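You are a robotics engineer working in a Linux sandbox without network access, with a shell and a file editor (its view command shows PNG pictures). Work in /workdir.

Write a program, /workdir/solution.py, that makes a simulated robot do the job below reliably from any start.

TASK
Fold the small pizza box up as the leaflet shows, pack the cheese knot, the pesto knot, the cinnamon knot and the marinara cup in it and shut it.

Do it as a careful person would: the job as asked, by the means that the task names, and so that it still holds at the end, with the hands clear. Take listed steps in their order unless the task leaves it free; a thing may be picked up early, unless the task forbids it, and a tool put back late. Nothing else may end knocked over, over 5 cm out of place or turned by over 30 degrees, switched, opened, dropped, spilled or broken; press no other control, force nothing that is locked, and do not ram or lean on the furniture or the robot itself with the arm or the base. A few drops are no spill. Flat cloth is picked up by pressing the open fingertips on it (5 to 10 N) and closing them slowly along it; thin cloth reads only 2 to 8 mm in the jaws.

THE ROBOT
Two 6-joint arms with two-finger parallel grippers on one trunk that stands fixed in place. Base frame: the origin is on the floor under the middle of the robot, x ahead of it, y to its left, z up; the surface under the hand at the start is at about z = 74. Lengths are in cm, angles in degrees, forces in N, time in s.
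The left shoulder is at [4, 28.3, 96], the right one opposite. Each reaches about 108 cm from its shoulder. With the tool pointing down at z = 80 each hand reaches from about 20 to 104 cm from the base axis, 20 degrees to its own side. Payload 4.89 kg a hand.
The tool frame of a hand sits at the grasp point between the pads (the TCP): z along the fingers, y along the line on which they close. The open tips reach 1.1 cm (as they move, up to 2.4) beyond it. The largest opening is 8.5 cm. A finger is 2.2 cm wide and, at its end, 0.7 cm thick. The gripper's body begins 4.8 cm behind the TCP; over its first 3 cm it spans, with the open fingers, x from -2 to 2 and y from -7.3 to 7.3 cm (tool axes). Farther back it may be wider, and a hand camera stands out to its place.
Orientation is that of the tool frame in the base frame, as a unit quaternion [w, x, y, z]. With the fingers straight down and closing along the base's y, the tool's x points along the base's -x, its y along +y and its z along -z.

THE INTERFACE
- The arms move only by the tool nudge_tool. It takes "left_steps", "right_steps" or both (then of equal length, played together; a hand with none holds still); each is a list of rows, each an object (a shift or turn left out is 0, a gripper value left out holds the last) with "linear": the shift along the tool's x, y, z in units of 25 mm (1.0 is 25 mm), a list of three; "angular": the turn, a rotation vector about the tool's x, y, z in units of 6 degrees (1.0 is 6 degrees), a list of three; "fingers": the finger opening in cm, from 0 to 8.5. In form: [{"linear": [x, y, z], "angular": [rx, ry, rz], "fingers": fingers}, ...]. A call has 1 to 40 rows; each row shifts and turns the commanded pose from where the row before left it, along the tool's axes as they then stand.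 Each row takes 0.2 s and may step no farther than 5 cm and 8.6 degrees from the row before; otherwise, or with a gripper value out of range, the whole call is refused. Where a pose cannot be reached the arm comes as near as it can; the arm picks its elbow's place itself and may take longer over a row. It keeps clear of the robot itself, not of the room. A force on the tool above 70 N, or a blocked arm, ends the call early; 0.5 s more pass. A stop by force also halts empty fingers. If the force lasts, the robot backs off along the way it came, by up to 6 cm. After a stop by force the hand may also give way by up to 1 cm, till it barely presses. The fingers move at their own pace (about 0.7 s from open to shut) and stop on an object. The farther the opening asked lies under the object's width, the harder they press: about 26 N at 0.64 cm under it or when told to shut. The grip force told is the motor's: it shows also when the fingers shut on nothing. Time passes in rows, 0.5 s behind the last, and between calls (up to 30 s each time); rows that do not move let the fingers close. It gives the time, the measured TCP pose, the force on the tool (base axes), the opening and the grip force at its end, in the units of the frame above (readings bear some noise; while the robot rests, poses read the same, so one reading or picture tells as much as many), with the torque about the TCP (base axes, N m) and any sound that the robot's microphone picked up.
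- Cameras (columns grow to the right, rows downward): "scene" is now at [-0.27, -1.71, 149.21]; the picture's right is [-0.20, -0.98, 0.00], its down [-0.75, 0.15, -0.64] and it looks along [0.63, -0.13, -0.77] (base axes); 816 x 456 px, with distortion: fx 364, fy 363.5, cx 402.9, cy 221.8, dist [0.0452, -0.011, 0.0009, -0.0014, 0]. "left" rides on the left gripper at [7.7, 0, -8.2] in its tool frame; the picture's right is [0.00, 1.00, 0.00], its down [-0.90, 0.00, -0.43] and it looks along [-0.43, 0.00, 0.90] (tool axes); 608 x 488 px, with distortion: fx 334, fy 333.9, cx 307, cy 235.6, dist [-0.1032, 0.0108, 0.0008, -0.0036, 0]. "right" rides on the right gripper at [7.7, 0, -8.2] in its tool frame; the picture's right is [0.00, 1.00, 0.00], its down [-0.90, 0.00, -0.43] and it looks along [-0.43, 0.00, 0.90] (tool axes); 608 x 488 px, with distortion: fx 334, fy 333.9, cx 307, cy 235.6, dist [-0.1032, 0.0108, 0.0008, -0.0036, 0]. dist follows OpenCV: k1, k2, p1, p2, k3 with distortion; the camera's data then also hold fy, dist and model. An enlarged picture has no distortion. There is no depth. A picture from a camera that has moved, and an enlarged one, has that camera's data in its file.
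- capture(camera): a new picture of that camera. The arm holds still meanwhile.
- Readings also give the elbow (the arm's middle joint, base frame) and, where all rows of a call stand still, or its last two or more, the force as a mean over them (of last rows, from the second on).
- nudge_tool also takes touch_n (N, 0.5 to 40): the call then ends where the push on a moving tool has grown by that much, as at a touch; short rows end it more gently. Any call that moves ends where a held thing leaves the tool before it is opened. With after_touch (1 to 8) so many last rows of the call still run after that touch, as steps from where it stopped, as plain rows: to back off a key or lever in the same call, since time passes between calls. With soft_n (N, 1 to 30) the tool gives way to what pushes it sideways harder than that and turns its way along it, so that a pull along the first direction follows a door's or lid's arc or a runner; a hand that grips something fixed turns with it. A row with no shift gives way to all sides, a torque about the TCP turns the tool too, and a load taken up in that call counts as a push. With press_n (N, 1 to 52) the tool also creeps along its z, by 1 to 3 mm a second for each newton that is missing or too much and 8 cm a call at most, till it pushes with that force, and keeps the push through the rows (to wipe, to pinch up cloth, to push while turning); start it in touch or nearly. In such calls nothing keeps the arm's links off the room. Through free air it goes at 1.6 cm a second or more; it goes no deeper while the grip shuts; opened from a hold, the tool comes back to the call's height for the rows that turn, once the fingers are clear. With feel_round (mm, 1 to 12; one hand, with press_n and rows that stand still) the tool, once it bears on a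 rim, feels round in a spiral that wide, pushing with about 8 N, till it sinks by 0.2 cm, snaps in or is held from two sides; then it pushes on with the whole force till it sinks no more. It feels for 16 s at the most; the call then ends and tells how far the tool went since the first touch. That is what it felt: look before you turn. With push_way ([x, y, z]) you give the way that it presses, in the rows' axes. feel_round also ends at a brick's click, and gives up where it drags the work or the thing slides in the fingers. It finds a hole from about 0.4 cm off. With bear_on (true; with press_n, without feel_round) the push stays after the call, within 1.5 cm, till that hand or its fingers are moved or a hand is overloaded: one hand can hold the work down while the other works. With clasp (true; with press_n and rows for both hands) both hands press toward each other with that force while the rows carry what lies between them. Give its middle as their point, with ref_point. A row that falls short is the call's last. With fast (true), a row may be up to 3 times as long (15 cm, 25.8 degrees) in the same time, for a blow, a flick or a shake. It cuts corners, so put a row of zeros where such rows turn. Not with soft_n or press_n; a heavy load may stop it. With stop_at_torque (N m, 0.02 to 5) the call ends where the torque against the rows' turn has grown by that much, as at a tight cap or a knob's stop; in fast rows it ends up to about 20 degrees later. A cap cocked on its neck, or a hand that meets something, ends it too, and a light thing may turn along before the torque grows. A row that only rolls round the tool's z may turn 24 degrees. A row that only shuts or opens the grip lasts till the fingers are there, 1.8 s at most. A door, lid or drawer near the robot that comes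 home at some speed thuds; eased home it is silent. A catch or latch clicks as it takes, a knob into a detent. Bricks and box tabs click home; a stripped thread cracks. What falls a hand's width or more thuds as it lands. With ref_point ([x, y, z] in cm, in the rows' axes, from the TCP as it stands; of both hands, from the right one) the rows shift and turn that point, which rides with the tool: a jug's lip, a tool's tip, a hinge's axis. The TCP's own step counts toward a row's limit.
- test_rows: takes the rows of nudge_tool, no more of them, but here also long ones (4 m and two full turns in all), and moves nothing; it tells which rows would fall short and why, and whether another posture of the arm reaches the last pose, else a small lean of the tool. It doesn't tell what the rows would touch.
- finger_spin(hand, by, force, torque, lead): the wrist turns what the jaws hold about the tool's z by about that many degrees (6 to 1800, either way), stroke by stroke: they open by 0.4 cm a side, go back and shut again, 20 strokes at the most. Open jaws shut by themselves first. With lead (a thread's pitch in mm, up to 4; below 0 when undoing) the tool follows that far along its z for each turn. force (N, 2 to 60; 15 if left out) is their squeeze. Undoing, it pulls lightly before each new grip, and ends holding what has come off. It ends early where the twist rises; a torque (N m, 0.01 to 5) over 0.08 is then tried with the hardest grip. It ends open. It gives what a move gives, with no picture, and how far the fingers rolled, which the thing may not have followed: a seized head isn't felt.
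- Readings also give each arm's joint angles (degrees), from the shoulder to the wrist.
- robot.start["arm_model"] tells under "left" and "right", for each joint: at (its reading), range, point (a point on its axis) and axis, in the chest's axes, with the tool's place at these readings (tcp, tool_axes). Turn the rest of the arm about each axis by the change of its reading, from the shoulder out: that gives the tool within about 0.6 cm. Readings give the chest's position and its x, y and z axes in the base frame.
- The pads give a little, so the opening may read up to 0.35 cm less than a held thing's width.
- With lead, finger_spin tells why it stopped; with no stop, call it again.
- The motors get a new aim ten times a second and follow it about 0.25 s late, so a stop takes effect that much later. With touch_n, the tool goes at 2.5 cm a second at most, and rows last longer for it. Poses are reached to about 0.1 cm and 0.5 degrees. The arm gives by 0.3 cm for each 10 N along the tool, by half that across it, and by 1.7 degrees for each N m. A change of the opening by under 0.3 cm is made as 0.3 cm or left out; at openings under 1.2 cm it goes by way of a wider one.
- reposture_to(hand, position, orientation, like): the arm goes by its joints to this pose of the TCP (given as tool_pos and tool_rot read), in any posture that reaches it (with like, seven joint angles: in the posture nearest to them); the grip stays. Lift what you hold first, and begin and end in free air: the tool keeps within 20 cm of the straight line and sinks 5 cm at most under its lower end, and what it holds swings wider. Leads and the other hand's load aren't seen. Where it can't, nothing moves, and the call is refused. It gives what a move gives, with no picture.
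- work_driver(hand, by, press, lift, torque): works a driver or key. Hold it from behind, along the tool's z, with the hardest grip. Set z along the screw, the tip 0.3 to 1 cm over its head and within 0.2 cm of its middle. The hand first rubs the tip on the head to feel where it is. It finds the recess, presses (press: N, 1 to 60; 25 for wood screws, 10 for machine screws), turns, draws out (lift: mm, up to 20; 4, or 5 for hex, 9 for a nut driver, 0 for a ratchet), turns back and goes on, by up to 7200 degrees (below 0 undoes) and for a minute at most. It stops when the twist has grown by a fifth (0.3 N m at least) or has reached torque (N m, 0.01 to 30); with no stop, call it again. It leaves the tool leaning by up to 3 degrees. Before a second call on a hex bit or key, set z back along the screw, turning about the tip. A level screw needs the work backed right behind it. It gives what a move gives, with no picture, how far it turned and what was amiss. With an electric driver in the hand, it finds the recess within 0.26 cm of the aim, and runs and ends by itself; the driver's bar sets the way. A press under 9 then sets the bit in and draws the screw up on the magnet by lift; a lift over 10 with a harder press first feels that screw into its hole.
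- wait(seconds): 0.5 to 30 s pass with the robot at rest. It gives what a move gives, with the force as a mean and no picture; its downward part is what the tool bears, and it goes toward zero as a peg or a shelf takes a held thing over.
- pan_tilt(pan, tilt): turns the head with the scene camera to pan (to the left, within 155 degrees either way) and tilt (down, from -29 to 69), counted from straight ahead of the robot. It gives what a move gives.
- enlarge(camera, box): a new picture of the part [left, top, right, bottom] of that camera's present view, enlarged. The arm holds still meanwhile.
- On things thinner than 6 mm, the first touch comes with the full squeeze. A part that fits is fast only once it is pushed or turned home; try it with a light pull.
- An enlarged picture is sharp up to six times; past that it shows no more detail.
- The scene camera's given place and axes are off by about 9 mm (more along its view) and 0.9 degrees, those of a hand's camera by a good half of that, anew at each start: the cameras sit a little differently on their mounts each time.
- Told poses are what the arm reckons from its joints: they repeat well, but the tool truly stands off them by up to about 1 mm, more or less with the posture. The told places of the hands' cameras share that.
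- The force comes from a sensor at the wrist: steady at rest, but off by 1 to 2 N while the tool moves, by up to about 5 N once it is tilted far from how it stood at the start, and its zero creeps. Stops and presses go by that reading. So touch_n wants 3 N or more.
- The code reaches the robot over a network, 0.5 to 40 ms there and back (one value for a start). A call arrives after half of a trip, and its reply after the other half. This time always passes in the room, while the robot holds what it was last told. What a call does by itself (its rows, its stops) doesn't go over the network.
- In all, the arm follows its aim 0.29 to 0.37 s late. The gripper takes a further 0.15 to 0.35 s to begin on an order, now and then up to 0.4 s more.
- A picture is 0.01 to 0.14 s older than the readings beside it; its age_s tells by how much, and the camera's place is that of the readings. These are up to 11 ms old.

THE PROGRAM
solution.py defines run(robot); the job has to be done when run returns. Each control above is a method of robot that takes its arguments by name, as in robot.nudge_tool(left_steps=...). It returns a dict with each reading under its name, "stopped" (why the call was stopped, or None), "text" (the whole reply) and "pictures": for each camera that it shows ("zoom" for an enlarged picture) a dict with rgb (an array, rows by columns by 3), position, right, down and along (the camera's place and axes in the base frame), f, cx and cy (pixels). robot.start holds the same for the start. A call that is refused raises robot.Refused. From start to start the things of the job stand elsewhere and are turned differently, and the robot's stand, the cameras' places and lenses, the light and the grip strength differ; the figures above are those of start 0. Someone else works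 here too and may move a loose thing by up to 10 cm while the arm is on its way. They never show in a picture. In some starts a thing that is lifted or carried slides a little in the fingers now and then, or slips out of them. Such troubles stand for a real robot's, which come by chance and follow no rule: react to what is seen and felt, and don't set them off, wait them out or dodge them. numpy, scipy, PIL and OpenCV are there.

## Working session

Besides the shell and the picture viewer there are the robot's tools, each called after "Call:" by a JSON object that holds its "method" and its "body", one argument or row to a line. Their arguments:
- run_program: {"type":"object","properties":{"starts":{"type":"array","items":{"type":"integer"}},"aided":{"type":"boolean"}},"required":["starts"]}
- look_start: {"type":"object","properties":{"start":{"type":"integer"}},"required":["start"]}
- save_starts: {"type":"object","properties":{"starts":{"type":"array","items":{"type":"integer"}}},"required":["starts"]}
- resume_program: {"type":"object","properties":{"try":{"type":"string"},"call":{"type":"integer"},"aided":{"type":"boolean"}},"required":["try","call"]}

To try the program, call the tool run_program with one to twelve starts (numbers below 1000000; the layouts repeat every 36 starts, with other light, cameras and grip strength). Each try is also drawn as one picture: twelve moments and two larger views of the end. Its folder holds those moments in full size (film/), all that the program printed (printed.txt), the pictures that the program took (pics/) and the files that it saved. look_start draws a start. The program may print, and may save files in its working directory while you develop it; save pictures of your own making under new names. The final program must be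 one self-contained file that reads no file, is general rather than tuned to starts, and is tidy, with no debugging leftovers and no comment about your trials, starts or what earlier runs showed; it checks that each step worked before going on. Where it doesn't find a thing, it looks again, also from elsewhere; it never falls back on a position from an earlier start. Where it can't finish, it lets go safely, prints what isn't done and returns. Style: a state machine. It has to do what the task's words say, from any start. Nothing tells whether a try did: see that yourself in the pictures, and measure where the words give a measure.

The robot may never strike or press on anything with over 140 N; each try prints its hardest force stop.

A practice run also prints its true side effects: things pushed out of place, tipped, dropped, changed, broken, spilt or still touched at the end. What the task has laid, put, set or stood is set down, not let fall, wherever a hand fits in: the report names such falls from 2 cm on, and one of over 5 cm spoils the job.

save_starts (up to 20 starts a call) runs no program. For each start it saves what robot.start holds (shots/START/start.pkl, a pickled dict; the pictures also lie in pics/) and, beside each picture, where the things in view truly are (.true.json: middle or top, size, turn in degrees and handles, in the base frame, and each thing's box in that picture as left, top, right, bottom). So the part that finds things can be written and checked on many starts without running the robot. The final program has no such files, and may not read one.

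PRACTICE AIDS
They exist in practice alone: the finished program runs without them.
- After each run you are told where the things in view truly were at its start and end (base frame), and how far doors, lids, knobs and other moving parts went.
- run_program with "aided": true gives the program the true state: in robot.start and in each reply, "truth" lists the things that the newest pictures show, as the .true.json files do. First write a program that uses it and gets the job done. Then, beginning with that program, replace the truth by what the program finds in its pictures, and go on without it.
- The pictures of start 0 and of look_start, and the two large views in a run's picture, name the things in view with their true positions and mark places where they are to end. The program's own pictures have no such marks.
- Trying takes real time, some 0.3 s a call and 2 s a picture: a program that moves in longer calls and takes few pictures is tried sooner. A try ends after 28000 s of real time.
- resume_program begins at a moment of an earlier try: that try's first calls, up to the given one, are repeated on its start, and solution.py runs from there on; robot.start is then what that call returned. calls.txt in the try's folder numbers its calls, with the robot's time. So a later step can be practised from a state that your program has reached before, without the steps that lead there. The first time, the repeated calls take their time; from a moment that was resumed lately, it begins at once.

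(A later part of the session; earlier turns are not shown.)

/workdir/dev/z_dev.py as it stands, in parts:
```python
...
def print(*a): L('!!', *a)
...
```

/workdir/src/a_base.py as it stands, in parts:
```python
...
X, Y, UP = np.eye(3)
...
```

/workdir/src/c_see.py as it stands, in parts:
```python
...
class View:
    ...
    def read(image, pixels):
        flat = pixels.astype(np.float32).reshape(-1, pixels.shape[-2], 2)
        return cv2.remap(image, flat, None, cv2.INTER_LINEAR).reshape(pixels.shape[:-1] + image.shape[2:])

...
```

```bash
cd /workdir; cat src/g_job.py
```

```text
# ----------------------------------------------------------------------------------- the job

REST = {**dict.fromkeys(SIDES, 90), **dict.fromkeys(EARS + WINGS, 93), 'flap': 68}
LID = ('back wall', 'lid')


class Job(Sight):
    """The state machine: each state is a method that acts, checks and returns the next state."""
    TRIES, TROUBLES, STATES = 6, 16, 170

    def __init__(self, robot):
        super().__init__(robot)
        self.places, self.views, self.done, self.failures = {}, [], set(), defaultdict(list)
        self.groups, self.task = make_tasks(self.places), None
        self.skills = {**dict.fromkeys(SIDES + WINGS + ('flap',), self.fold_panel),
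                       **dict.fromkeys(EARS, self.fold_ear), **dict.fromkeys(THINGS, self.pack),
                       'front wall': self.crease_front, 'inner wall': self.roll_front,
                       'lift': self.lift_lid, 'raise': self.raise_lid,
                       'shut': self.shut}

    def run(self):
        state, troubles = self.find_blank, 0
        for _ in range(self.STATES):
            try:
                state = state()
            except (Trouble, self.robot.Refused) as trouble:
                print(f'{state.__name__.replace("_", " ")}: {trouble}')
                if state in self.skills.values():
                    self.failures[self.task.name] += [self.box.pose] * (1 + isinstance(trouble, Blocked))
                troubles += 1
                state = self.recover if troubles <= self.TROUBLES else None
            if state is None:
                break
        if self.pending():
            print('Not done:', ', '.join(task.name for group in self.pending() for task in group))
            with suppress(Trouble, self.robot.Refused):
                self.let_go()

    # ------------------------------------------------------------------------------- surveying

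    def find_blank(self):
        """Look the table over for the flat blank, then set both cameras right by it."""
        self.room, self.box, self.views = Room(), Box(), []
        under = {hand: self.aim[hand].p * (1, 1, 0) + TABLE * UP for hand in HANDS}
        for ahead, aside in ((-8, 0), (25, 0), (-5, 35), (25, 35)):
            for hand in HANDS:
                self.views += self.view_of(under[hand] + (ahead, aside * ARMS[hand].side, 0), 52, [180], [hand])
            box, score = search_box(self.views, Box()) if ahead > 0 and self.views else (None, 0)
            if score > 0.45:
                break
        else:
            raise Trouble('the blank is not to be seen')
        close = []
        for hand in HANDS:
            for y, turns in ((-3, (0, 30, -30)), (7, (90, 270, 60, 240)), (18, (180, 150, 210))):
                close += self.view_of(box.world([0, y, 0]), 42, box.pose[2] + A(turns), [hand])
        learn_colours(close, box)
        self.views += close
        self.box, share, _ = fit_box(self.views, box, slide=(3, 5), calibrate=True, reaches=(20, 14, 8, 5, 3, 3))
        if share < 0.7:
            raise Trouble('the blank does not show plainly')
        return self.find_tray

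    def find_tray(self):
        """Look closer at whatever may be the knots and the cup, then chart the table."""
        found = [find_things(view) for view in self.views]
        hints = [knot[0] for knots, _ in found for knot in knots] + [cup for _, cups in found for cup in cups]
        while hints:
            crowd = max(([hint for hint in hints if norm(hint - middle) < 13] for middle in hints), key=len)
            focus = A([*np.mean(crowd, 0), TABLE])
            for yaws in ((180, 150, 210), (90, 270, 120, 240)):
                for view in self.view_of(focus, 39, yaws):
                    self.places.update(name_things(*find_things(view)) or {})
                    if self.places:
                        self.room.chart(self.views + [view], self.box, tray_under(self.places))
                        return self.choose
            hints = [hint for hint in hints if norm(hint - focus[:2]) > 13]
        raise Trouble('the knots and the cup are not to be seen')

    # -------------------------------------------------------------------------------- deciding

    def pending(self):
        """The groups of steps that are still to do."""
        groups = [[task for task in group if task.name not in self.done] for group in self.groups]
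        return [group for group in groups if group]

    def margin(self, task, box):
        """How well a pose of the box suits a step; not at all where that step has failed twice."""
        near = [norm((box.pose - pose)[:2]) < 5 and abs(wrap(box.pose[2] - pose[2])) < 15
                for pose in self.failures[task.name]]
        return -9 if sum(near) > 1 else task.margin(self.room, box)

    def choose(self):
        """Take up a next step that can be done where the box lies, or have the box moved."""
        if not self.pending() or max(map(len, self.failures.values()), default=0) > self.TRIES:
            return None
        self.places.update({name: self.box.world([*slot, 0])[:2] for name, slot in zip(THINGS, SLOTS)
                            if name in self.done})
        group = self.pending()[0]
        margins = [self.margin(task, self.box) for task in group]
        if max(margins) < 0.4:
            return self.slide_box
        self.task = group[np.argmax(margins)]
        return self.skills[self.task.name]

    def judge(self, worked):
        """Note how the present step came out."""
        if worked:
            self.done.add(self.task.name)
        else:
            self.failures[self.task.name].append(self.box.pose)
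        return self.choose

    def let_go(self):
        """Open the fingers a little and lift both hands, the one that presses harder last."""
        for hand in sorted(HANDS, key=lambda hand: self.read(hand, 'force')[2]):
            self.settle(hand)
            if self.read(hand, 'opening') > 0.15 and self.tip(hand)[2] < 25:
                self.stay(hand, min(8.5, self.read(hand, 'opening') + 2))
            self.rise(hand)

    def recover(self):
        self.let_go()
        if not self.places:
            return self.find_blank
        name = self.task.name if self.task else None
        self.inspect(FRONT if name in FRONT and not self.locked else (name,) if name in REST else
                     LID if name in ('lift', 'raise', 'shut') else ())
        return self.choose

    def slide_box(self):
        """Slide the box towards a pose where the next steps can be done, as far as one grip goes."""
        groups = self.pending()
        demands = [lambda box: max(self.margin(task, box) for task in groups[0])]
        demands += [partial(self.margin, task) for group in groups for task in group]
        pinching = max(self.box.folds[name] for name in SIDES) > 70
        path = Moves(self.room, self.box, pinching).best(self.box, demands)
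        if path is None:
            raise Trouble('there is no place for the next step')
        before, fingers = self.box, 3 * pinching
        for hand, p, R in plan_slides(self.room, self.box, path)[:6]:
            over = p - 10 * R[..., 2]
            sweep = ARMS[hand].balls(ARMS[hand].solve(np.r_[p, over], np.r_[R, R])[0], 3)
            with suppress(Blocked):
                self.travel({hand: Pose(over[0], R[0], fingers)}, sweep=sweep)
                break
        else:
            raise Trouble('no hand reaches the box')
        self.locate(hand)
        grip = Pose(self.box.world(before.local(p[0])), self.box.axes @ before.axes.T @ R[0])
        if pinching:
            self.feel_along(hand, [shifted(grip, -5 * grip.R[:, 2]), grip])
            self.stay(hand, 0)
            self.go(hand, list(map(Pose, p[1:], R[1:])), step=1.5, turn=3, rest=1)
        else:
            self.land(hand, grip)
            self.stay(hand, **self.pressing(hand, 11))
            self.go(hand, [shifted(self.aim[hand], each - p[0]) for each in p[1:]], step=1.2, rest=1,
                    **self.pressing(hand, 11))
        self.box = self.box.at(path[len(p) - 1])
        self.stay(hand, fingers)
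        self.rise(hand)
        self.inspect()
        return self.choose

    # --------------------------------------------------------------------------------- folding

    def take_stance(self, force, fingers=0):
        """Bring both hands over their places and have one of them hold the box down."""
        _, worker, way, hold = self.task.stance(self.room, self.box)
        self.travel({worker: self.at(*way[0], fingers), OTHER[worker]: self.at(*hold[1], 0)})
        self.locate(*HANDS)
        self.land(OTHER[worker], self.at(*hold[0]))
        self.stay(OTHER[worker], rest=6, bear_on=True, **self.pressing(OTHER[worker], force))
        self.locate(worker)
        return worker, way

    def stand_off(self, worker):
        self.rise(worker)
        self.rise(OTHER[worker])

    def peel(self, hand, R, crease, out, reach, force, lift, curl=()):
        """Lift a panel's edge off the table by friction, unless it stands up enough to give way."""
        def at(out_by, height):
            return self.at(crease + out * (out_by + 1.1) + UP * height, R)

        def resistance():
            return (self.read(hand, 'force') - unloaded) @ self.box.axes @ out

        self.feel_along(hand, [at(reach + 0.9, 9), at(reach + 0.9, 0.6)])
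        self.stay(hand, rest=2)
        unloaded = self.read(hand, 'force')
        heights = np.cumsum(np.minimum(0.08 * 1.18 ** np.arange(40), 0.45))
        heights = heights[heights < reach * sin(lift)]
        for wanted, low in ((force, 0.03), (1.1 * force, -0.02), (1.2 * force, -0.07)):
            self.settle(hand)
            self.go(hand, [at(reach + 0.5, low)], step=0.4)
            push = wanted / 24
            for _ in range(5):
                self.go(hand, [at(reach - push, low)], step=0.4, rest=2)
                if resistance() > 0.93 * wanted:
                    break
                push += min((wanted - resistance()) / 18, 0.6)
            else:
                if resistance() < 6:
                    return
                raise Trouble('the box gives way')
            shift = (self.tip(hand) - crease) @ out - 1.1 - reach
            self.box, push = self.box.at(self.box.pose + self.box.axes @ out * shift), push + shift
            self.go(hand, [at(np.sqrt(reach ** 2 - height ** 2) - push, height) for height in heights], step=1)
            lifted = resistance() > 2.5
            if lifted and curl:
                self.go(hand, [at(*curl)], step=0.3, rest=3)
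            self.go(hand, [at(reach + 0.8, self.tip(hand)[2]), at(reach + 0.8, 0.2)], step=1.5)
            if lifted:
                return
        raise Trouble('the edge slips off the fingers')

    def overfold(self):
        """How far to bend the present panel so that it springs back to where it should rest."""
        name = self.task.name
        short = REST[name] - self.box.folds[name] if self.box.folds[name] > 40 else 0
        return OVERFOLD[name] + np.clip(short / 0.62, 0, 6 + 20 * (name == 'flap'))

    def judge_fold(self, focus):
        name = self.task.name
        self.box = self.box.folded({name: REST[name]})
        self.inspect((name,), focus)
        return self.judge(self.box.folds[name] > REST[name] - 8 - 3 * len(self.failures[name]))

    def fold_panel(self):
        """Fold up a side, a wing or the flap, past upright so that it stays standing."""
        name, top = self.task.name, self.overfold()
        panel, reach = BLANK[name], width(name)
        hand, way = self.take_stance(48)
        R, out, along = way[0][1], heading(panel.out), heading(panel.out + 90)
        crease = panel.hinge * (1, 1, 0)
        if self.box.folds[name] < 30:
            self.peel(hand, R, crease, out, reach, 26, 38)
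        else:
            self.feel_along(hand, [self.at(way[1][0] + UP, R)])
        self.go(hand, [self.at(crease + out * (reach + by) + 0.12 * UP, R) for by in (1.8, 0.4)], step=1)
        path = [self.at(tip, R) for tip in over_path(name, top, (way[-1][0] - crease) @ along)]
        self.go(hand, path, step=1, rest=20)
        self.go(hand, path[:-14:-3] + [shifted(path[-13], self.box.axes @ (2 * out + UP))], step=1.5)
        self.stand_off(hand)
        self.judge_fold((0, 0) if name in SIDES else (0, 22))
        if self.box.folds[name] > 60:
            self.box = self.box.folded({ear: -32 for ear in EARS if BLANK[ear].parent == name})
        return self.choose

    def fold_ear(self):
        """Sweep an ear round its crease, past square so that it stays turned in."""
        name, top = self.task.name, self.overfold()
        hand, ((_, R), *_) = self.take_stance(20)
        path = [self.at(tip, R) for tip in ear_path(name, R, top)]
        self.feel_along(hand, [shifted(path[0], 6 * UP), path[0]])
        self.go(hand, path, step=2, rest=14)
        self.go(hand, path[:6:-2], step=2)
        self.go(hand, [self.at(tip, R) for tip in side_push(name, R)[:3]], step=1.2, rest=3)
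        self.go(hand, [self.at(side_push(name, R)[3], R)])
        self.stand_off(hand)
        return self.judge_fold((0, 0))

    def crease_front(self):
        """Push the front wall upright and bend its inner wall over; both spring part of the way back."""
        hand, ((_, R), *_, (_, last)) = self.take_stance(35)
        if self.box.corners('inner wall')[:, 2].max() > TABLE + 1.3:
            self.feel_along(hand, [self.at((0, -22, 9), R), self.at((0, -22, 0.5), R)])
        else:
            self.peel(hand, R, A([0, -9.65, 0]), -Y, 10.5, 13, 20, curl=(7.7, 4.5))
        path = [self.at(*pose) for pose in front_path(R, angle_between(R, last))]
        self.go(hand, path, step=1.3, rest=8)
        self.go(hand, [self.at(tip, last) for tip in ((0, -7, 6), (0, -12, 7), (0, -16, 10))], step=1.2)
        self.stand_off(hand)
        self.box = self.box.folded(CREASED)
        self.inspect(FRONT, (0, 4))
        creased = self.box.folds['wall top'] + self.box.folds['inner wall'] > 45
        if creased and self.box.folds['front wall'] > 35:
            self.box = self.box.folded(CREASED)
        return self.judge(creased)

    def roll_front(self):
        """Stand the front wall up, roll its inner wall over the ears and press the tabs home."""
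        hand, way = self.take_stance(20, fingers=4.5)
        R = way[-2][1]

        def astride(y, z, opening, tilt=0):
            return self.at((0, y, z) - rot(X, tilt)[:, 1] * opening / 2, rot(X, tilt) @ R, opening)

        self.feel_along(hand, [astride(-18, 9, 4.5, 20), astride(-18, 3.8, 4.5, 20)])
        self.go(hand, [astride(y, z, 4.5, 20) for y, z in ((-13.5, 3.8), (-10.5, 5.3), (-9, 5.7), (-5.8, 5.5))],
                step=0.6)
        self.go(hand, [astride(-5.9, 4.6, 5.2)], turn=3)
        self.go(hand, [astride(-5.9, 4.3, 5.2)], step=0.5)
        for y, z, opening in ((-5.9, 4.0, 4.2), (-6.2, 3.0, 3.7), (-7.0, 2.6, 2.9)):
            self.go(hand, [astride(y, z, opening)], rest=2)
        for lean, y, z, squeeze in ((8, -7.0, 2.3, 0), (16, -6.9, 1.8, 0), (24, -6.9, 1.3, 0), (30, -7.0, 1.05, 0),
                                    (30, -7.7, 1.05, 0.7), (30, -8.4, 1.05, 0.7), (30, -9.3, 1.05, 0.7)):
            tip, tilt, opening = wall_pinch(lean, y, z)
            self.go(hand, [self.at(tip, tilt @ R, max(0, opening - squeeze))], turn=3, rest=4 if squeeze else 2)
        self.stay(hand, 5)
        self.go(hand, [self.at((0, -9.15, 6.5), R)], step=1)
        self.box = self.box.folded(dict.fromkeys(FRONT, 90))
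        self.rise(hand)
        self.stay(hand, 0)
        self.locate(hand)
        self.go(hand, [self.at((0, -9.15, 6.5), R)])
        self.go(hand, [self.at((0, -9.15, 4.1), R)], step=0.5, rest=2)
        self.go(hand, [self.at((0, -9.25, 6.5), R)])
        self.stay(hand, 3)
        self.feel_along(hand, [self.at((0, -9.25, 3), R)])
        self.stay(hand, 0, rest=4)
        thickness = self.read(hand, 'opening')
        self.stay(hand, 3)
        self.stand_off(hand)
        locked = 0.6 < thickness < 1.4
        if locked:
            self.box, self.locked = self.box.folded(WALLED), tuple(WALLED)
        elif self.failures['inner wall']:
            self.done.remove('front wall')
        self.inspect(() if locked else FRONT, (0, 0))
        return self.judge(locked)

    def swing(self):
        """How far the lid's edge stands up from the table, as an angle about the back wall's foot."""
        _, y, z = lid_point(*(self.box.folds[name] for name in LID))
        return azimuth((y - 9.65, z))

    def lift_lid(self):
        """Lift the lid by its flap so that its creases give and it stays off the table."""
        hand, way = self.take_stance(20, fingers=4.5)
        yaw, (tip, R) = azimuth(way[0][1][:, 0]), way[1]
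        self.feel_along(hand, [self.at(tip + (0, 0.7, 6), R), self.at(tip + (0, 0.7, 0), R)])
        self.go(hand, [self.at(tip, R, 0)], rest=4)
        path = [self.at(*flap_grip(swing, yaw)) for swing in range(5, 70, 5)]
        self.go(hand, path, rest=3)
        self.go(hand, path[:3:-1])
        self.stay(hand, 4)
        self.go(hand, [shifted(path[4], -5 * path[4].R[:, 2])])
        self.box = self.box.folded({'back wall': 15, 'lid': 5})
        self.stand_off(hand)
        self.inspect(LID, (0, 16))
        return self.judge(self.swing() > 6)

    def swing_up(self, hand):
        """Get a fingertip under the lid's edge and swing the lid upright."""
        self.feel_along(hand, [self.at(BEHIND_LID + 14 * UP, down(90)), self.at(BEHIND_LID, down(90))])
        self.go(hand, [self.at(lid_arc(swing), down(90)) for swing in (9, 14, 20, 26, 32, 40, 50, 60, 70, 80, 90)],
                step=1.5)

    def raise_lid(self):
        """Stand the back wall up against the ears; the lid then leans back, open."""
        hand, _ = self.take_stance(20)
        self.swing_up(hand)
        self.go(hand, [self.at((0, y, z), BACK_PUSH) for y, z in ((13.9, 18), (13.4, 10), (12.6, 6), (10.6, 4.5))],
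                step=1.5, rest=5)
        self.go(hand, [self.at((0, y, z), BACK_PUSH) for y, z in ((14, 5), (24, 12), (28, 26))], step=2)
        self.box = self.box.folded({'back wall': 30, 'lid': 5})
        self.stand_off(hand)
        self.inspect(LID, (0, 12))
        return self.judge(self.swing() > 12)

    def shut(self):
        """Swing the lid over, tuck its flap in behind the front wall and press it home."""
        hand, _ = self.take_stance(10)
        tucker = OTHER[hand]

        def push(*swings):
            return [self.at(*lid_push(swing)) for swing in swings]

        def tuck(y, z):
            return self.at(A([0, y, z]) + 1.1 * TUCK[:, 0], TUCK)

        self.swing_up(hand)
        self.go(hand, push(100, 110, 120, 128), step=1)
        self.go(tucker, [tuck(-8.6, 7.5), tuck(-12.3, 8)], rest=1)
        self.settle(tucker)
        self.go(hand, push(135, 140, 145, 150, 155, 160, 164), step=1)
        self.go(tucker, [tuck(-7.6, 8)], step=0.7, rest=1)
        self.go_together({hand: push(166, 168, 170, 172),
                          tucker: [tuck(-7.6 - 0.15 * k, 8 - 0.38 * k) for k in (1, 2, 3, 4)]})
        self.go(tucker, [tuck(-11, 7), tuck(-16, 14)])
        self.go(hand, push(180, 185), step=0.4, rest=4, touch_n=25)
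        self.go(hand, push(165), step=0.5)
        self.box = self.box.folded({'back wall': 90, 'lid': 90, 'flap': 90})
        self.rise(hand, 20)
        self.rise(tucker, 20)
        self.inspect(LID, (0, 0))
        return self.judge(self.box.folds['back wall'] > 80 and self.box.folds['lid'] > 84)

    # --------------------------------------------------------------------------------- packing

    def spot(self, view):
        """Note where a view shows the things to be; tells if the one to pack is among them."""
        knots, cups = find_things(view)
        sought = self.task.name
        names, middles = (THINGS[3:], cups) if sought == THINGS[3] else (THINGS[:3], [knot[0] for knot in knots])
        if middles:
            gaps = norm(A([self.places[name] for name in names])[:, None] - A(middles))
            for row, column in zip(*linear_sum_assignment(np.minimum(gaps, 30) ** 2)):
                if names[row] == sought and gaps[row, column] < 25:
                    self.places[sought] = middles[column]
                    return True
        return False

    def seek(self):
        """Look for the thing to pack from above its last place."""
        focus = A([*self.places[self.task.name], TABLE])
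        for yaws, distance in (((180, 150, 210, 120, 240), 32), ((90, 270, 60, 300), 42), ((0, 30, 330), 42)):
            if any(map(self.spot, self.view_of(focus, distance, yaws))):
                return
        raise Trouble(f'the {self.task.name} is not to be seen')

    def floor_under(self, place):
        """The height of what a thing stands on: the box's base, the tray or the table."""
        point = A([*place, TABLE])
        return CARD if abs(self.box.local(point)).max() < 9 else 0.4 * (self.room.lookup(point)[2] < -1)

    def close_softly(self, hand):
        """Narrow the fingers bit by bit, each time from wider open, until they just hold."""
        for opening in np.arange(5.2, 3.3, -0.15):
            pose = self.aim[hand]
            self.go(hand, [pose._replace(fingers=fingers) for fingers in (opening + 0.5, opening)], rest=3)
            if self.read(hand, 'grasp_force') > 2.2:
                return
        raise Trouble('there is nothing between the fingers')

    def carries(self, hand):
        """Whether the thing is still between the fingers, by their force or else by a look."""
        if self.read(hand, 'grasp_force') > 0.8:
            return True
        view, pose = self.picture(hand), self.pose(hand)
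        points = pose.p + A([(x, y, 0.8) for x in (0, 1) for y in (-1, 0, 1)]) @ pose.R.T
        return doughy(view.read(view.colour, view.project(points))[:, :2] - view.camera.table).mean() > 0.5

    def carry(self, hand, path):
        """Take the held thing along a path and lower it at the end; tells if it got there."""
        for first in [0, *range(1, len(path) - 1, 8)]:
            leg = path[first:min(first + 8, len(path) - 1)] if first else path[:1]
            self.go(hand, leg, step=2, rest=2)
            if not self.carries(hand):
                self.places[self.task.name] = leg[len(leg) // 2].p[:2]
                return False
        if self.go(hand, [shifted(path[-1], 1.5 * UP)], step=1, touch_n=6) and self.tip(hand)[2] > 3:
            raise Trouble('the thing meets something on its way down')
        self.go(hand, path[-1:], step=0.4, rest=1, touch_n=5)
        self.places[self.task.name] = path[-1].p[:2]
        return True

    def pack(self):
        """Take the next thing gently, carry it low into the box and set it down in its slot."""
        name, slot = self.task.name, self.task.slot
        _, hand, first, then = self.task.reach(self.room, self.box)
        expected, target = self.places[name], self.box.world([*slot, CARD + 2.7])
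        line = np.r_[np.linspace([*expected, TABLE + 9], target, 6), [target + HOVER * UP]]
        sweep = ARMS[hand].solve(line, A([down(yaw) for yaw in [*np.linspace(first, then, 6), then]]))[0]
        self.travel({hand: Pose(A([*expected, TABLE + 13]), down(first), 7)}, sweep=ARMS[hand].balls(sweep, 7))
        if not self.spot(self.picture(hand)):
            self.seek()
            return self.choose
        place = self.places[name]
        if norm(place - expected) > 1.5:
            return self.choose
        grip = Pose(A([*place, TABLE + self.floor_under(place) + 2.65]), down(first))
        self.feel_along(hand, [shifted(grip, 7 * UP), grip])
        self.close_softly(hand)
        path = carry_path(self.box, place, target[:2]) + 2.65 * UP
        path = list(map(Pose, path, map(down, np.linspace(first, then, len(path)))))
        try:
            self.carry(hand, path + [Pose(target, down(then))])
        except Trouble:
            reached = norm(A([pose.p for pose in path]) - self.pose(hand).p).argmin()
            self.carry(hand, path[reached::-1] + [grip])
        self.stay(hand, self.read(hand, 'opening') + 1.3)
        self.rise(hand)
        if not any(map(self.spot, self.inspect(focus=(0, 0)))):
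            self.seek()
        return self.judge(norm(self.box.local(A([*self.places[name], TABLE]))[:2] - slot) < 1.5)


def run(robot):
    Job(robot).run()
```

```bash
cd /workdir; cat src/f_move.py
```

```text
# ------------------------------------------------------------------------------------ moving

Pose = namedtuple('Pose', 'p R fingers', defaults=[None])


def shifted(pose, by):
    return pose._replace(p=pose.p + by)


def stepped(start, way, step, turn):
    """The poses of a way, with more put in between where a step would be too long."""
    poses = []
    for pose in way:
        spin = Rotation.from_matrix(start.R.T @ pose.R).as_rotvec(degrees=True)
        count = int(max(norm(pose.p - start.p) / step, norm(spin) / turn) - 1e-6) + 1
        poses += [Pose(start.p + (pose.p - start.p) * k / count,
                       start.R @ rot(unit(spin), norm(spin) * k / count), pose.fingers)
                  for k in range(1, count + 1)]
        start = pose
    return poses


def row_between(a, b):
    spin = Rotation.from_matrix(a.R.T @ b.R).as_rotvec(degrees=True)
    row = {'linear': np.round(a.R.T @ (b.p - a.p) / 2.5, 5).tolist(),
           'angular': np.round(spin / 6, 5).tolist()}
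    return row if b.fingers is None else {**row, 'fingers': float(b.fingers)}


def waypoints(hand, ends):
    """The given postures of an arm, the same lifted, and high ones all round in which it may wait."""
    arm = ARMS[hand]
    p, R, _ = arm.chain(A(ends))
    lifted, slack = arm.solve(p[:, None] + np.outer([6, 14, 24], UP), np.stack([R] * 3, 1))
    places = A([arm.base + out * heading(swing * arm.side) + up * UP for swing in range(-50, 80, 25)
                for out, up in ((36, 18), (52, 18), (42, 34))])
    waiting = arm.solve(places, A([down(180)] * len(places)))[0]
    waiting[:, 5] = np.resize(np.clip(A(ends)[:, 5], -120, 120), len(places))
    return np.concatenate([ends, lifted[slack > 0.5], waiting])


class Routes:
    """Free ways for both arms, moved one at a time along straight lines of their joint angles."""
    WIDE = 2.5

    def __init__(self, room, box, ends, openings):
        self.room, self.box, self.openings = room, box, openings
        self.postures = [waypoints(hand, ends[hand]) for hand in HANDS]
        self.shapes = [ARMS[hand].balls(q, openings[hand]) for hand, q in zip(HANDS, self.postures)]
        self.efforts = [(abs(q[:, None] - q) * (1.3, 1.3, 1, 1, 1, 0.8)).max(-1) for q in self.postures]
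        left, right = map(self.clearance, self.shapes)
        self.gaps = np.minimum(np.minimum.outer(left, right), ball_gap(self.shapes[0][:, None], self.shapes[1]) - 1)
        self.leg = lru_cache(None)(self.leg)

    def clearance(self, balls):
        return np.min([self.room.clearance(balls), (self.box.distance(balls) - RADII).min(-1),
                       balls[:, 0, 2] - TABLE - 6], 0)

    def leg(self, arm, a, b):
        a, b = self.postures[arm][[a, b]]
        path = np.linspace(a, b, 2 + int(abs(b - a).max() / 2.5))
        balls = ARMS[HANDS[arm]].balls(path, self.openings[HANDS[arm]])
        return path, balls, self.clearance(balls), abs(path - a)[:, :5].max(1) * 0.1

    def is_free(self, arm, before, after):
        """Whether one arm's move keeps wide of everything, but for its ends."""
        _, balls, clearance, along = self.leg(arm, before[arm], after[arm])
        least = np.minimum(np.minimum(self.gaps[before] + along, self.gaps[after] + along[::-1]) - 0.4, self.WIDE)
        return (clearance > least).all() and (ball_gap(balls, self.shapes[1 - arm][before[1 - arm]]) - 1 > least).all()

    def search(self, wanted):
        """The cheapest moves, as (hand, joint angles), from the first postures to a wanted pair."""
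        wanted = np.argwhere(wanted & (self.gaps > min(-0.5, self.gaps[0, 0])))
        if not len(wanted):
            return None
        usable = self.gaps >= min(self.WIDE, self.gaps[0, 0], self.gaps[tuple(wanted.T)].max()) - 0.4
        left = np.min([np.add.outer(self.efforts[0][i], self.efforts[1][j]) for i, j in wanted], 0)
        queue, came = [(0, 0, (0, 0), None, 0)], {}
        for _ in range(2500):
            if not queue:
                break
            _, cost, pair, before, arm = heapq.heappop(queue)
            if pair in came or (before and not self.is_free(arm, before, pair)):
                continue
            came[pair] = before, arm
            if left[pair] == 0:
                moves = []
                while came[pair][0]:
                    (before, arm), after = came[pair], pair
                    moves.insert(0, (HANDS[arm], self.leg(arm, before[arm], after[arm])[0]))
                    pair = before
                return moves
            for arm in (0, 1):
                for k, effort in enumerate(self.efforts[arm][pair[arm]] + 8):
                    after = (pair[0], k) if arm else (k, pair[1])
                    if usable[after] and after not in came:
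                        heapq.heappush(queue, (cost + effort + 1.3 * left[after], cost + effort, after, pair, arm))
        return None


class Motion:
    """Moves the arms, keeping them clear of the room, the box and each other."""

    def __init__(self, robot):
        self.robot, self.reading = robot, robot.start
        self.aim = {hand: self.pose(hand) for hand in HANDS}
        self.room, self.box = Room(), Box()

    def read(self, hand, what):
        return A(self.reading[f'{hand}_{what}'], float)

    def pose(self, hand):
        turn = Rotation.from_quat(np.roll(self.read(hand, 'tool_rot'), -1))
        return Pose(self.read(hand, 'tool_pos'), turn.as_matrix())

    def tip(self, hand):
        """Where the closed fingertips are, in the box frame."""
        pose = self.pose(hand)
        return self.box.local(pose.p + pose.R[:, 2] * TIP)

    def joints(self, hand):
        return ARMS[hand].solve(*self.pose(hand)[:2])[0]

    def shape(self, hand):
        return ARMS[hand].balls(self.joints(hand), self.read(hand, 'opening'))

    def at(self, tip, R, fingers=None):
        """The pose that puts the closed fingertips at a point of the box frame."""
        R = self.box.axes @ R
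        return Pose(self.box.world(tip) - R[:, 2] * TIP, R, fingers)

    def settle(self, *hands):
        self.aim.update({hand: self.pose(hand) for hand in hands})

    def go_together(self, ways, step=3.0, turn=6.0, rest=0, **options):
        """Move hands through their poses, then rest for some rows. Tells if a touch ended it."""
        paths = {hand: stepped(self.aim[hand], way, step, turn) for hand, way in ways.items()}
        count = max(map(len, paths.values())) + rest
        paths = {hand: [self.aim[hand]] + path + [path[-1]._replace(fingers=None)] * (count - len(path))
                 for hand, path in paths.items()}
        for first in range(0, count, 40):
            self.reading = self.robot.nudge_tool(**options, **{
                f'{hand}_steps': list(map(row_between, path[first:first + 40], path[first + 1:]))
                for hand, path in paths.items()})
            self.aim.update({hand: path[min(first + 40, count)]._replace(fingers=None)
                             for hand, path in paths.items()})
            stop = self.reading['stopped'] or ''
            if 'out of reach' in self.reading['text']:
                short = max(norm(self.pose(hand).p - self.aim[hand].p) for hand in ways)
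                self.settle(*ways)
                if short > 1 and not stop:
                    raise Trouble('an arm fell short of its pose')
            if stop:
                self.settle(*ways)
                if 'left the tool' in stop:
                    done = first + int(re.search(r'row (\d+)', stop)[1])
                    return self.go_together({hand: path[min(done + 1, count):] for hand, path in paths.items()},
                                            step, turn, **options)
                if 'touch_n' in options and 'changed by' in stop:
                    return True
                raise Trouble(stop)
        if 'press_n' in options:
            self.settle(*ways)
        return False

    def go(self, hand, way, **options):
        return self.go_together({hand: way}, **options)

    def stay(self, hand, fingers=None, rest=3, **options):
        """Stand still for some rows, perhaps setting the fingers."""
        self.go(hand, [self.aim[hand]._replace(fingers=fingers)], rest=rest, **options)

    def feel_along(self, hand, way, **options):
        """Move through free air with care; a touch that is met twice at one place is an obstacle."""
        met = np.inf
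        while self.go(hand, way, touch_n=6, **options):
            if norm(self.aim[hand].p - met) < 0.7:
                raise Trouble('something is in the way of the fingers')
            met, way = self.aim[hand].p, way[-1:]

    def land(self, hand, pose):
        """Come down until the fingers touch, which has to be near the pose."""
        self.feel_along(hand, [shifted(pose, 1.2 * UP)])
        if not self.go(hand, [shifted(pose, -1.2 * UP)], step=0.3, touch_n=4):
            raise Trouble('the fingers found nothing to press on')

    def pressing(self, hand, force):
        """The options of a move that pushes straight down; the arm gives more across the tool."""
        below = -self.aim[hand].R[2]
        way = unit(below * (1.5, 1.5, 1))
        return {'press_n': float(force * way @ below), 'push_way': way.tolist()}

    def rise(self, hand, height=HOVER):
        """Draw a hand back along its axis until its fingertips are so high, or as far as it can go."""
        self.settle(hand)
        load = self.read(hand, 'force')[2]
        if load > 5:
            self.go(hand, [shifted(self.aim[hand], UP * (load / 25 + 0.6))], step=0.8, rest=1)
            self.settle(hand)
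        p, R, _ = self.aim[hand]
        way = [Pose(p + R[:, 2] / R[2, 2] * lift, R) for lift in np.arange(0.5, height - self.tip(hand)[2] + 0.5, 0.5)]
        way = [pose for pose in way if ARMS[hand].solve(pose.p, R)[1] > 0.2]
        if way:
            self.go(hand, [way[0], way[-1]], rest=1)
            self.settle(hand)

    def travel(self, goals, sweep=None, sight=None):
        """Bring one hand or both to their poses through free air.

        A second arm without a goal keeps off the shapes in `sweep` and out of the balls of `sight`.
        """
        self.settle(*HANDS)
        ends = {hand: [self.joints(hand)] for hand in HANDS}
        openings = {hand: self.read(hand, 'opening') for hand in HANDS}
        for hand, pose in goals.items():
            ends[hand].append(ARMS[hand].solve(pose.p, pose.R)[0])
            openings[hand] = pose.fingers
        routes, wanted = Routes(self.room, self.box, ends, openings), []
        for hand, shapes, others in zip(HANDS, routes.shapes, routes.shapes[::-1]):
            if hand in goals:
                wanted.append(np.arange(len(shapes)) == 1)
                continue
            fine = ball_gap(shapes[:, None], others[1:2] if sweep is None else np.r_[others[1:2], sweep]).min(1) > 4
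            if sight is not None:
                fine &= (norm(shapes[:, :, None] - sight[:, :3]) > RADII[:, None] + sight[:, 3]).all((1, 2))
            wanted.append(fine)
        moves = routes.search(np.outer(*wanted))
        if moves is None:
            raise Blocked('there is no free way for the arms')
        for hand, legs in groupby(moves, lambda move: move[0]):
            self.follow(hand, np.concatenate([path for _, path in legs]), goals[hand].fingers if hand in goals else None)

    def follow(self, hand, path, fingers):
        p, R, _ = ARMS[hand].chain(path)
        effort = np.maximum(norm(np.diff(p, axis=0)) / 4.4, A(list(map(angle_between, R, R[1:]))) / 7.8)
        effort = np.r_[0, np.cumsum(effort + 1e-6)]
        marks = np.linspace(0, effort[-1], 2 + int(effort[-1]))[1:]
        p, R, _ = ARMS[hand].chain(np.stack([np.interp(marks, effort, joint) for joint in path.T], -1))
        self.go(hand, [Pose(*pose, fingers) for pose in zip(p, R)], step=4.9, turn=8.5, rest=1)
        self.settle(hand)


class Sight(Motion):
    """Takes the hand cameras to where they see, and keeps the picture of the box up to date."""
    CAMERA, GAZE = A([7.7, 0, -8.2]), A([-0.3, 0, 0.954])

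    def __init__(self, robot):
        super().__init__(robot)
        self.cameras = {hand: Camera() for hand in HANDS}
        self.locked = ()

    def picture(self, hand):
        picture = self.robot.capture(camera=hand)['pictures'][hand]
        return View(picture, self.cameras[hand], zip(self.shape(OTHER[hand]), RADII + 0.5))

    def view_of(self, focus, distance, yaws, hands=HANDS):
        """The view, if there is one, from above a point, at the earliest of the yaws that suits."""
        options = []
        for hand in hands:
            arm, now = ARMS[hand], self.joints(hand)
            for rank, yaw in enumerate(yaws):
                for lean in (0, 12, 24, 36):
                    R = rot(heading(azimuth(arm.base - focus) + 90), lean) @ down(yaw, 17.5, yaw + 180)
                    for more in (0, 5, 10):
                        p = focus - R @ (self.GAZE * (distance + more) + self.CAMERA)
                        q, slack = arm.solve(p, R)
                        balls = arm.balls(q, 8.5)
                        if min(slack, self.room.clearance(balls), (self.box.distance(balls) - RADII).min()) > 1.5:
                            cost = 25 * rank + 12 * (lean + more) + abs(q - now).max() + 2 * norm(p - arm.base)
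                            options.append((cost, hand, Pose(p, R, 8.5)))
                            break
        for _, hand, pose in sorted(options, key=lambda option: option[0])[:8]:
            eye = pose.p + pose.R @ self.CAMERA
            with suppress(Blocked):
                self.travel({hand: pose}, sight=np.linspace([*eye, 4], [*focus, 22], 6))
                return [self.picture(hand)]
        return []

    def slack_folds(self):
        """The folds that spring, with how far they may be off."""
        return {name: 8 if name in FRONT else 3 for name, fold in self.box.folds.items() if abs(fold) > 5 and name not in self.locked}

    def locate(self, *hands):
        """Correct the box's pose from where the cameras are now."""
        box, share, _ = fit_box([self.picture(hand) for hand in hands], self.box, self.slack_folds())
        if share < 0.45 or norm((box.pose - self.box.pose) * (1, 1, 0.3)) > 1.5:
            raise Trouble('the box is not where it was')
        self.box = self.box.at(box.pose)

    def inspect(self, names=(), focus=(0, 7)):
        """Look at the box from above; find its pose anew, and how far the named panels are folded."""
        views = []
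        for turns, distance in (((0, 180, 30, 210, -30, 150, 60, 240, -60, 120), 38), ((90, 270, 60, 240), 46)):
            views += self.view_of(self.box.world([*focus, 0]), distance, self.box.pose[2] + A(turns))
            box = measure_box(views, self.box, names, self.slack_folds()) if views else None
            if box is not None:
                self.box = box
                return views
        raise Trouble('the box is not to be seen')
```

```bash
cd /workdir; for s in 1 5 11 6 16 18; do echo "=== $s"; python3 - <<EOF
import re
L=open('runs/047_start$s/log.txt').read().split('\n')
cur=None;out=[]
for l in L:
    if '## TRIAL' in l:
        cur=[l.split('TRIAL')[1].strip(),0,0,'','']; out.append(cur)
    elif cur:
        if 'left the tool' in l: cur[1]+=1
        if '## HELD' in l: cur[3]=l.split('HELD')[1].strip()
        if '## UP' in l: cur[4]=l.split('UP')[1].strip()
from itertools import groupby
for k,g in groupby(out,key=lambda c:c[0].rsplit(' ',1)[0]):
    print(k,' | '.join(f"{c[1]}:{c[3]}>{c[4]}" for c in g))
EOF
done
```

```text
=== 1
A cheese knot 3:4.41 2.3>4.35 0.6 | 0:4.12 2.8>4.12 3.6 | 1:4.28 2.3>4.28 2.2 | 1:4.24 2.3>4.2 0.9 | 0:4.01 2.9>3.95 2.3 | 0:3.95 2.3>3.95 2.8 | 0:4.01 2.8>4.01 2.3 | 0:3.95 2.7>3.95 2.7 | 1:3.95 2.5>3.95 3.2 | 0:3.95 2.3>3.95 2.3
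B pesto knot 1:4.41 2.2>4.35 1.3 | 1:4.41 1.9>4.41 1.3 | 0:4.41 1.7>4.41 1.4 | 0:4.41 1.7>4.41 1.4 | 0:4.41 2.0>4.41 1.4 | 0:4.41 1.7>4.41 1.5 | 0:4.41 1.0>4.41 1.1 | 0:4.41 1.1>4.41 1.1 | 0:4.41 1.4>4.35 1.1 | 1:4.41 1.9>4.35 1.8
C cinnamon knot 0:4.71 1.6>4.71 1.5 | 0:4.71 1.8>4.71 1.7 | 0:4.71 1.6>4.71 1.5 | 0:4.71 2.4>4.71 1.3 | 0:4.71 2.2>4.71 2.1 | 0:4.71 1.8>4.71 2.1 | 0:4.71 2.1>4.71 2.4 | 0:4.71 2.4>4.71 1.9 | 0:4.71 2.2>4.71 2.0 | 0:4.71 1.8>4.71 1.8
=== 5
A cheese knot 2:4.2 2.6>4.2 2.9 | 0:4.24 2.3>4.24 2.4 | 1:3.91 12.9>4.48 0.1 | 1:4.12 2.5>4.12 2.0 | 0:4.08 2.3>4.08 2.5 | 0:4.01 3.6>4.01 3.1 | 3:3.76 21.6>4.08 2.9 | 0:3.8 4.2>3.8 3.5 | 0:3.8 4.0>3.8 4.8 | 0:3.95 3.3>3.95 2.4
B pesto knot 0:4.31 1.3>4.31 1.3 | 0:4.35 1.4>4.35 0.9 | 1:4.41 0.5>4.41 0.9 | 0:4.31 1.1>4.31 0.9 | 0:4.35 1.1>4.35 0.8 | 1:4.31 1.5>4.31 1.2 | 0:4.35 1.3>4.31 0.6 | 0:4.28 0.0>4.35 1.1 | 0:4.35 1.1>4.35 1.0 | 1:4.31 0.2>4.31 0.8
C cinnamon knot 0:4.71 2.7>4.71 2.3 | 0:4.71 3.0>4.71 3.2 | 0:4.71 2.9>4.67 3.2 | 0:4.67 3.0>4.67 4.0 | 1:4.64 0.8>4.64 0.8 | 0:4.67 1.4>4.67 1.0 | 0:4.67 0.8>4.67 0.9 | 0:4.64 1.3>4.64 1.4 | 0:4.64 1.1>4.64 0.5 | 0:4.67 0.6>4.67 0.6
=== 11
A cheese knot 0:4.29 2.3>4.29 2.6 | 1:4.24 2.8>4.21 2.7 | 2:4.21 2.6>4.21 2.3 | 2:4.16 2.9>4.16 2.6 | 1:4.16 2.4>4.16 2.7 | 0:4.16 2.6>4.16 2.8 | 1:4.03 2.6>4.03 2.8 | 1:3.85 4.1>3.8 4.0 | 1:3.85 2.7>3.85 2.8 | 1:3.85 2.9>3.8 2.8
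B pesto knot 0:4.32 1.2>4.32 1.0 | 0:4.29 1.7>4.29 1.4 | 0:4.29 1.8>4.29 0.9 | 0:4.24 0.5>4.24 1.3 | 0:4.21 1.8>4.21 1.7 | 0:4.37 1.1>4.32 0.7 | 1:4.32 0.9>4.32 0.7 | 0:4.37 0.9>4.37 1.5 | 0:4.24 1.4>4.24 0.9 | 0:4.37 1.3>4.37 0.8
C cinnamon knot 0:4.68 0.3>4.68 0.7 | 0:4.63 1.3>4.63 1.6 | 0:4.63 1.3>4.63 0.3 | 0:4.68 0.6>4.68 0.6 | 0:4.68 0.8>4.68 0.1 | 0:4.63 0.9>4.63 0.8 | 0:4.63 0.3>4.63 0.4 | 0:4.68 0.2>4.68 0.3 | 0:4.68 0.0>4.63 0.1 | 0:4.63 0.0>4.63 0.1
=== 6
B cheese knot 1:4.37 0.3>4.37 1.1 | 1:4.37 0.3>4.37 0.1 | 1:4.39 0.7>4.39 0.5 | 0:4.32 0.3>4.32 0.6 | 0:4.37 0.8>4.37 0.4 | 1:4.37 0.1>4.39 0.4 | 0:4.32 0.7>4.28 0.3 | 0:4.32 0.8>4.32 0.2 | 0:4.32 0.2>4.32 0.5 | 0:4.32 0.6>4.32 0.0
C pesto knot 0:4.37 1.5>4.37 1.2 | 1:4.37 0.8>4.37 0.8 | 0:4.32 0.8>4.32 0.3 | 0:4.37 0.7>4.37 0.8 | 0:4.24 1.3>4.24 1.0 | 1:4.37 0.3>4.37 1.0 | 0:4.24 0.8>4.24 1.3 | 0:4.32 0.5>4.32 1.0 | 0:4.37 0.7>4.37 0.8 | 0:4.32 0.6>4.32 0.9
A cinnamon knot 0:4.68 2.6>4.68 1.9 | 0:4.63 3.5>4.63 3.9 | 1:4.63 3.5>4.63 3.9 | 0:4.63 3.4>4.63 3.5 | 1:4.68 2.3>4.68 1.9 | 2:4.44 18.7>4.6 0.1 | 0:4.51 3.4>4.51 3.7 | 1:4.49 4.0>4.49 3.9 | 1:4.51 3.9>4.51 3.8 | 0:4.56 2.6>4.56 1.8
=== 16
C cheese knot 1:4.36 0.6>4.36 1.0 | 1:4.36 0.4>4.36 0.4 | 0:4.36 0.5>4.36 0.6 | 0:4.36 0.5>4.36 0.8 | 0:4.39 0.4>4.39 0.5 | 0:4.29 0.9>4.29 0.6 | 0:4.32 1.0>4.29 0.1 | 0:4.32 0.2>4.32 1.1 | 0:4.32 0.3>4.32 0.8 | 0:4.32 0.4>4.32 0.7
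A pesto knot 1:3.96 3.0>3.96 2.5 | 0:3.63 4.1>3.63 4.4 | 3:3.33 2.5>3.33 2.4 | 0:3.43 1.7>3.4 1.5 | 0:3.43 1.1>3.43 1.6 | 0:3.43 2.0>3.43 1.1 | 1:3.43 1.4>3.43 1.8 | 0:3.43 1.8>3.43 1.5 | 0:3.4 1.9>3.4 1.6 | 0:3.43 1.6>3.43 1.7
B cinnamon knot 1:4.69 3.0>4.69 2.1 | 1:4.65 0.0>4.65 0.1 | 0:4.65 0.1>4.65 0.1 | 0:4.59 0.1>4.65 0.1 | 0:4.59 0.0>4.59 0.0 | 0:4.59 0.0>4.59 0.0 | 0:4.59 0.0>4.59 0.0 | 0:4.59 0.0>4.59 0.1 | 0:4.59 0.1>4.59 0.0 | 0:4.59 0.1>4.59 0.1
=== 18
C cheese knot 0:4.37 1.6>4.37 0.6 | 1:4.37 1.2>4.37 0.7 | 0:4.33 0.9>4.33 1.0 | 0:4.37 1.3>4.37 0.5 | 1:4.37 1.3>4.37 1.2 | 1:4.41 1.3>4.37 0.1 | 0:4.37 0.0>4.37 0.0 | 0:4.33 0.1>4.33 0.1 | 0:4.33 0.2>4.33 0.0 | 0:4.33 0.1>4.33 0.1
A pesto knot 1:4.1 3.2>4.1 2.6 | 0:4.03 3.0>4.03 3.1 | 1:4.1 2.6>4.1 2.5 | 1:4.1 3.1>4.1 2.6 | 0:3.99 3.2>3.99 3.7 | 2:3.95 2.8>3.91 2.7 | 0:3.99 2.5>3.99 2.9 | 1:3.69 3.1>3.69 3.2 | 1:3.69 2.9>3.69 2.2 | 1:3.76 2.4>3.76 2.5
B cinnamon knot 0:4.64 0.5>4.64 0.6 | 0:4.64 0.1>4.64 0.1 | 0:4.64 0.1>4.64 0.1 | 0:4.64 0.0>4.64 0.1 | 0:4.64 0.0>4.64 0.0 | 0:4.64 0.1>4.64 0.0 | 0:4.64 0.1>4.64 0.1 | 0:4.64 0.2>4.64 0.1 | 0:4.64 0.1>4.64 0.0 | 0:4.64 0.0>4.64 0.0
```

```bash
cd /workdir; cat dev/z_dev.py; grep -n "TRIAL" runs/047_start5/log.txt | head -12; 
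```

```text
# ======================================================= development hook (not in the final program)
import pickle, time, base64, zlib, builtins, traceback
np.set_printoptions(precision=2, suppress=True, linewidth=200)
_log = open('log.txt', 'w')
def L(*a): _log.write(' '.join(str(x) for x in a) + '\n'); _log.flush()
def print(*a): L('!!', *a)
def short(n): return ''.join(w[0] for w in n.split()).upper() if ' ' in n else n.upper()
class Spy:
    def __init__(s, robot):
        s.r, s.start, s.Refused, s.n, s.T, s.clock, s.lastmove = robot, robot.start, robot.Refused, 0, {}, 0, 0
        s.take(robot.start)
    def take(s, r):
        s.seen = set()
        for t in r.get('truth') or []:
            n = t['name'].replace('small pizza box ', '').replace('lid wing', 'wing').replace('lid flap', 'flap')
            s.T[n] = t; s.seen.add(n)
        if 'clock' in r: s.clock, s.lastmove = r['clock'], s.n
        return r
    def __getattr__(s, name):
        def call(**k):
            s.n += 1; r = s.take(getattr(s.r, name)(**k))
            if name != 'capture':
                extra = [l[:150] for l in r['text'].split('\n') if not l.startswith(('left_', 'right_', 'chest', 'head pan', 'clock', 'left joints', 'right joints', 'stops so far'))]
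                J = s.job
                for h in HANDS:
                    if h + '_steps' in k:
                        L(f"  [{s.n}] t={s.clock} {h[0]} n{len(k[h+'_steps'])} tip {J.box.local(A(r[h+'_tool_pos'])+Rotation.from_quat(np.roll(r[h+'_tool_rot'],-1)).as_matrix()[:,2]*TIP)} F {A(r[h+'_force'])@J.box.axes} op {r[h+'_opening']} gf {r[h+'_grasp_force']}", *extra, '|', s.state())
            return r
        return call
    def box(s):
        if 'small pizza box' not in s.T: return None
        b = s.T['small pizza box']
        return Box([*b['centre'][:2], b['yaw']], {n: s.T[n]['now'] for n in BLANK if n in s.T and 'now' in s.T[n]})
    def state(s):
        b = s.box()
        if b is None: return ''
        return f"{b.pose} " + ' '.join(f"{short(n)}={b.folds[n]:.0f}" for n in BLANK if n in s.seen and abs(b.folds[n]) > 1.5)
DATA = []
def compare(self, tag, names=()):
    t = self.robot.box()
    if t is None: L(f' ~ {tag}', self.box.pose, ' '.join(f"{short(n)} {self.box.folds[n]:.0f}" for n in names)); return
    L(f' ~ [{self.robot.n}] {tag} err', np.r_[t.local(self.box.origin)[:2], wrap(self.box.pose[2] - t.pose[2])], ' '.join(f"{short(n)} {self.box.folds[n]:.0f}/{t.folds[n]:.0f}" for n in names))
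def cheat(self, names):
    t = self.robot.box()
    if OVERRIDE and t is not None:
        self.box = self.box.folded({n: t.folds[n] for n in BLANK if n not in self.locked})
        if OVERRIDE > 1 or norm((self.box.pose - t.pose)[:2]) > 0.7: self.box = self.box.at(t.pose)
_picture, _locate, _inspect, _choose, _judge = Sight.picture, Sight.locate, Sight.inspect, Job.choose, Job.judge
def picture(self, hand):
    v = _picture(self, hand); t = self.robot.box()
    DATA.append(dict(n=self.robot.n, hand=hand, other=self.shape(OTHER[hand]), tag=getattr(self, 'tag', None), task=self.task and self.task.name, prior=(self.box.pose, self.box.folds), locked=self.locked,
                     truth=t and (t.pose, t.folds), seen=set(self.robot.seen), things={n: self.robot.T[n]['centre'] for n in THINGS if n in self.robot.T}, camera=dict(vars(self.cameras[hand]))))
    return v
def looked(original, tag):
    def wrapper(self, *a, **k):
        names = (a[0] if a else ()) if tag == 'inspect' else ()
        self.tag = (tag, names, self.robot.n); out = []
        try:
            out = original(self, *a, **k)
        except Trouble as e:
            L(' ~ FAILED', tag, e)
            if not OVERRIDE or 'free way' in str(e) or 'short' in str(e): raise
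            self.box = self.box.at(self.robot.box().pose)
        finally:
            self.tag = None
        compare(self, tag, names); cheat(self, names)
        return out
    return wrapper
def choose(self):
    if self.views: self.views = []; compare(self, 'survey'); L(' things', {short(n): p - self.robot.T[n]['centre'][:2] if n in self.robot.T else p for n, p in self.places.items()})
    state = dict(maps=np.round(self.room.maps * 4).clip(-127, 127).astype(np.int8), box=(self.box.pose, self.box.folds), cameras={h: vars(c) for h, c in self.cameras.items()}, places=self.places, done=self.done, locked=self.locked, reading={k: v for k, v in self.reading.items() if k.startswith(('left_', 'right_'))})
    pickle.dump(state, open(f'state{self.robot.lastmove}.pkl', 'wb')); pickle.dump(DATA, open('looks.pkl', 'wb'))
    t0 = time.time(); nxt = _choose(self)
    if nxt: L(f'== [{self.robot.lastmove}] t={self.robot.clock} {nxt.__name__} {self.task.name if nxt.__name__ not in ("slide_box", "give_up") else ""} box {self.box.pose}')
    if nxt and sum(map(len, self.failures.values())) > 7: return None
    if nxt and STOP and (STOP in self.done or sum(map(len, self.failures.values())) > 2): return None
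    return nxt
def judge(self, worked):
    L(' ~ judge', self.task.name, 'ok' if worked else 'NOT OK'); return _judge(self, worked)
Sight.picture, Sight.locate, Sight.inspect, Job.choose, Job.judge = picture, looked(_locate, 'locate'), looked(_inspect, 'inspect'), choose, judge
def run(robot):
    spy = Spy(robot); job = spy.job = Job(spy); t0 = time.process_time()
    if RESUME:
        s = pickle.loads(zlib.decompress(base64.b64decode(RESUME)))
        job.room.maps = s['maps'].astype(np.float32) / 4; job.box = Box(*s['box']); job.places.update(s['places']); job.done, job.locked = s['done'], s['locked']
        for h in HANDS: vars(job.cameras[h]).update(s['cameras'][h])
        job.find_blank = job.choose
    try:
        job.run()
    except Exception:
        L(traceback.format_exc()); raise
    finally:
        pickle.dump(DATA, open('looks.pkl', 'wb')); L(f'== END t={spy.clock} calls {spy.n} cpu {time.process_time() - t0:.0f}', spy.state())
18:## TRIAL A cheese knot 0
35:## TRIAL A cheese knot 1
50:## TRIAL A cheese knot 2
65:## TRIAL A cheese knot 3
82:## TRIAL A cheese knot 4
98:## TRIAL A cheese knot 5
115:## TRIAL A cheese knot 6
134:## TRIAL A cheese knot 7
152:## TRIAL A cheese knot 8
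171:## TRIAL A cheese knot 9
191:## TRIAL B pesto knot 0
202:## TRIAL B pesto knot 1
```

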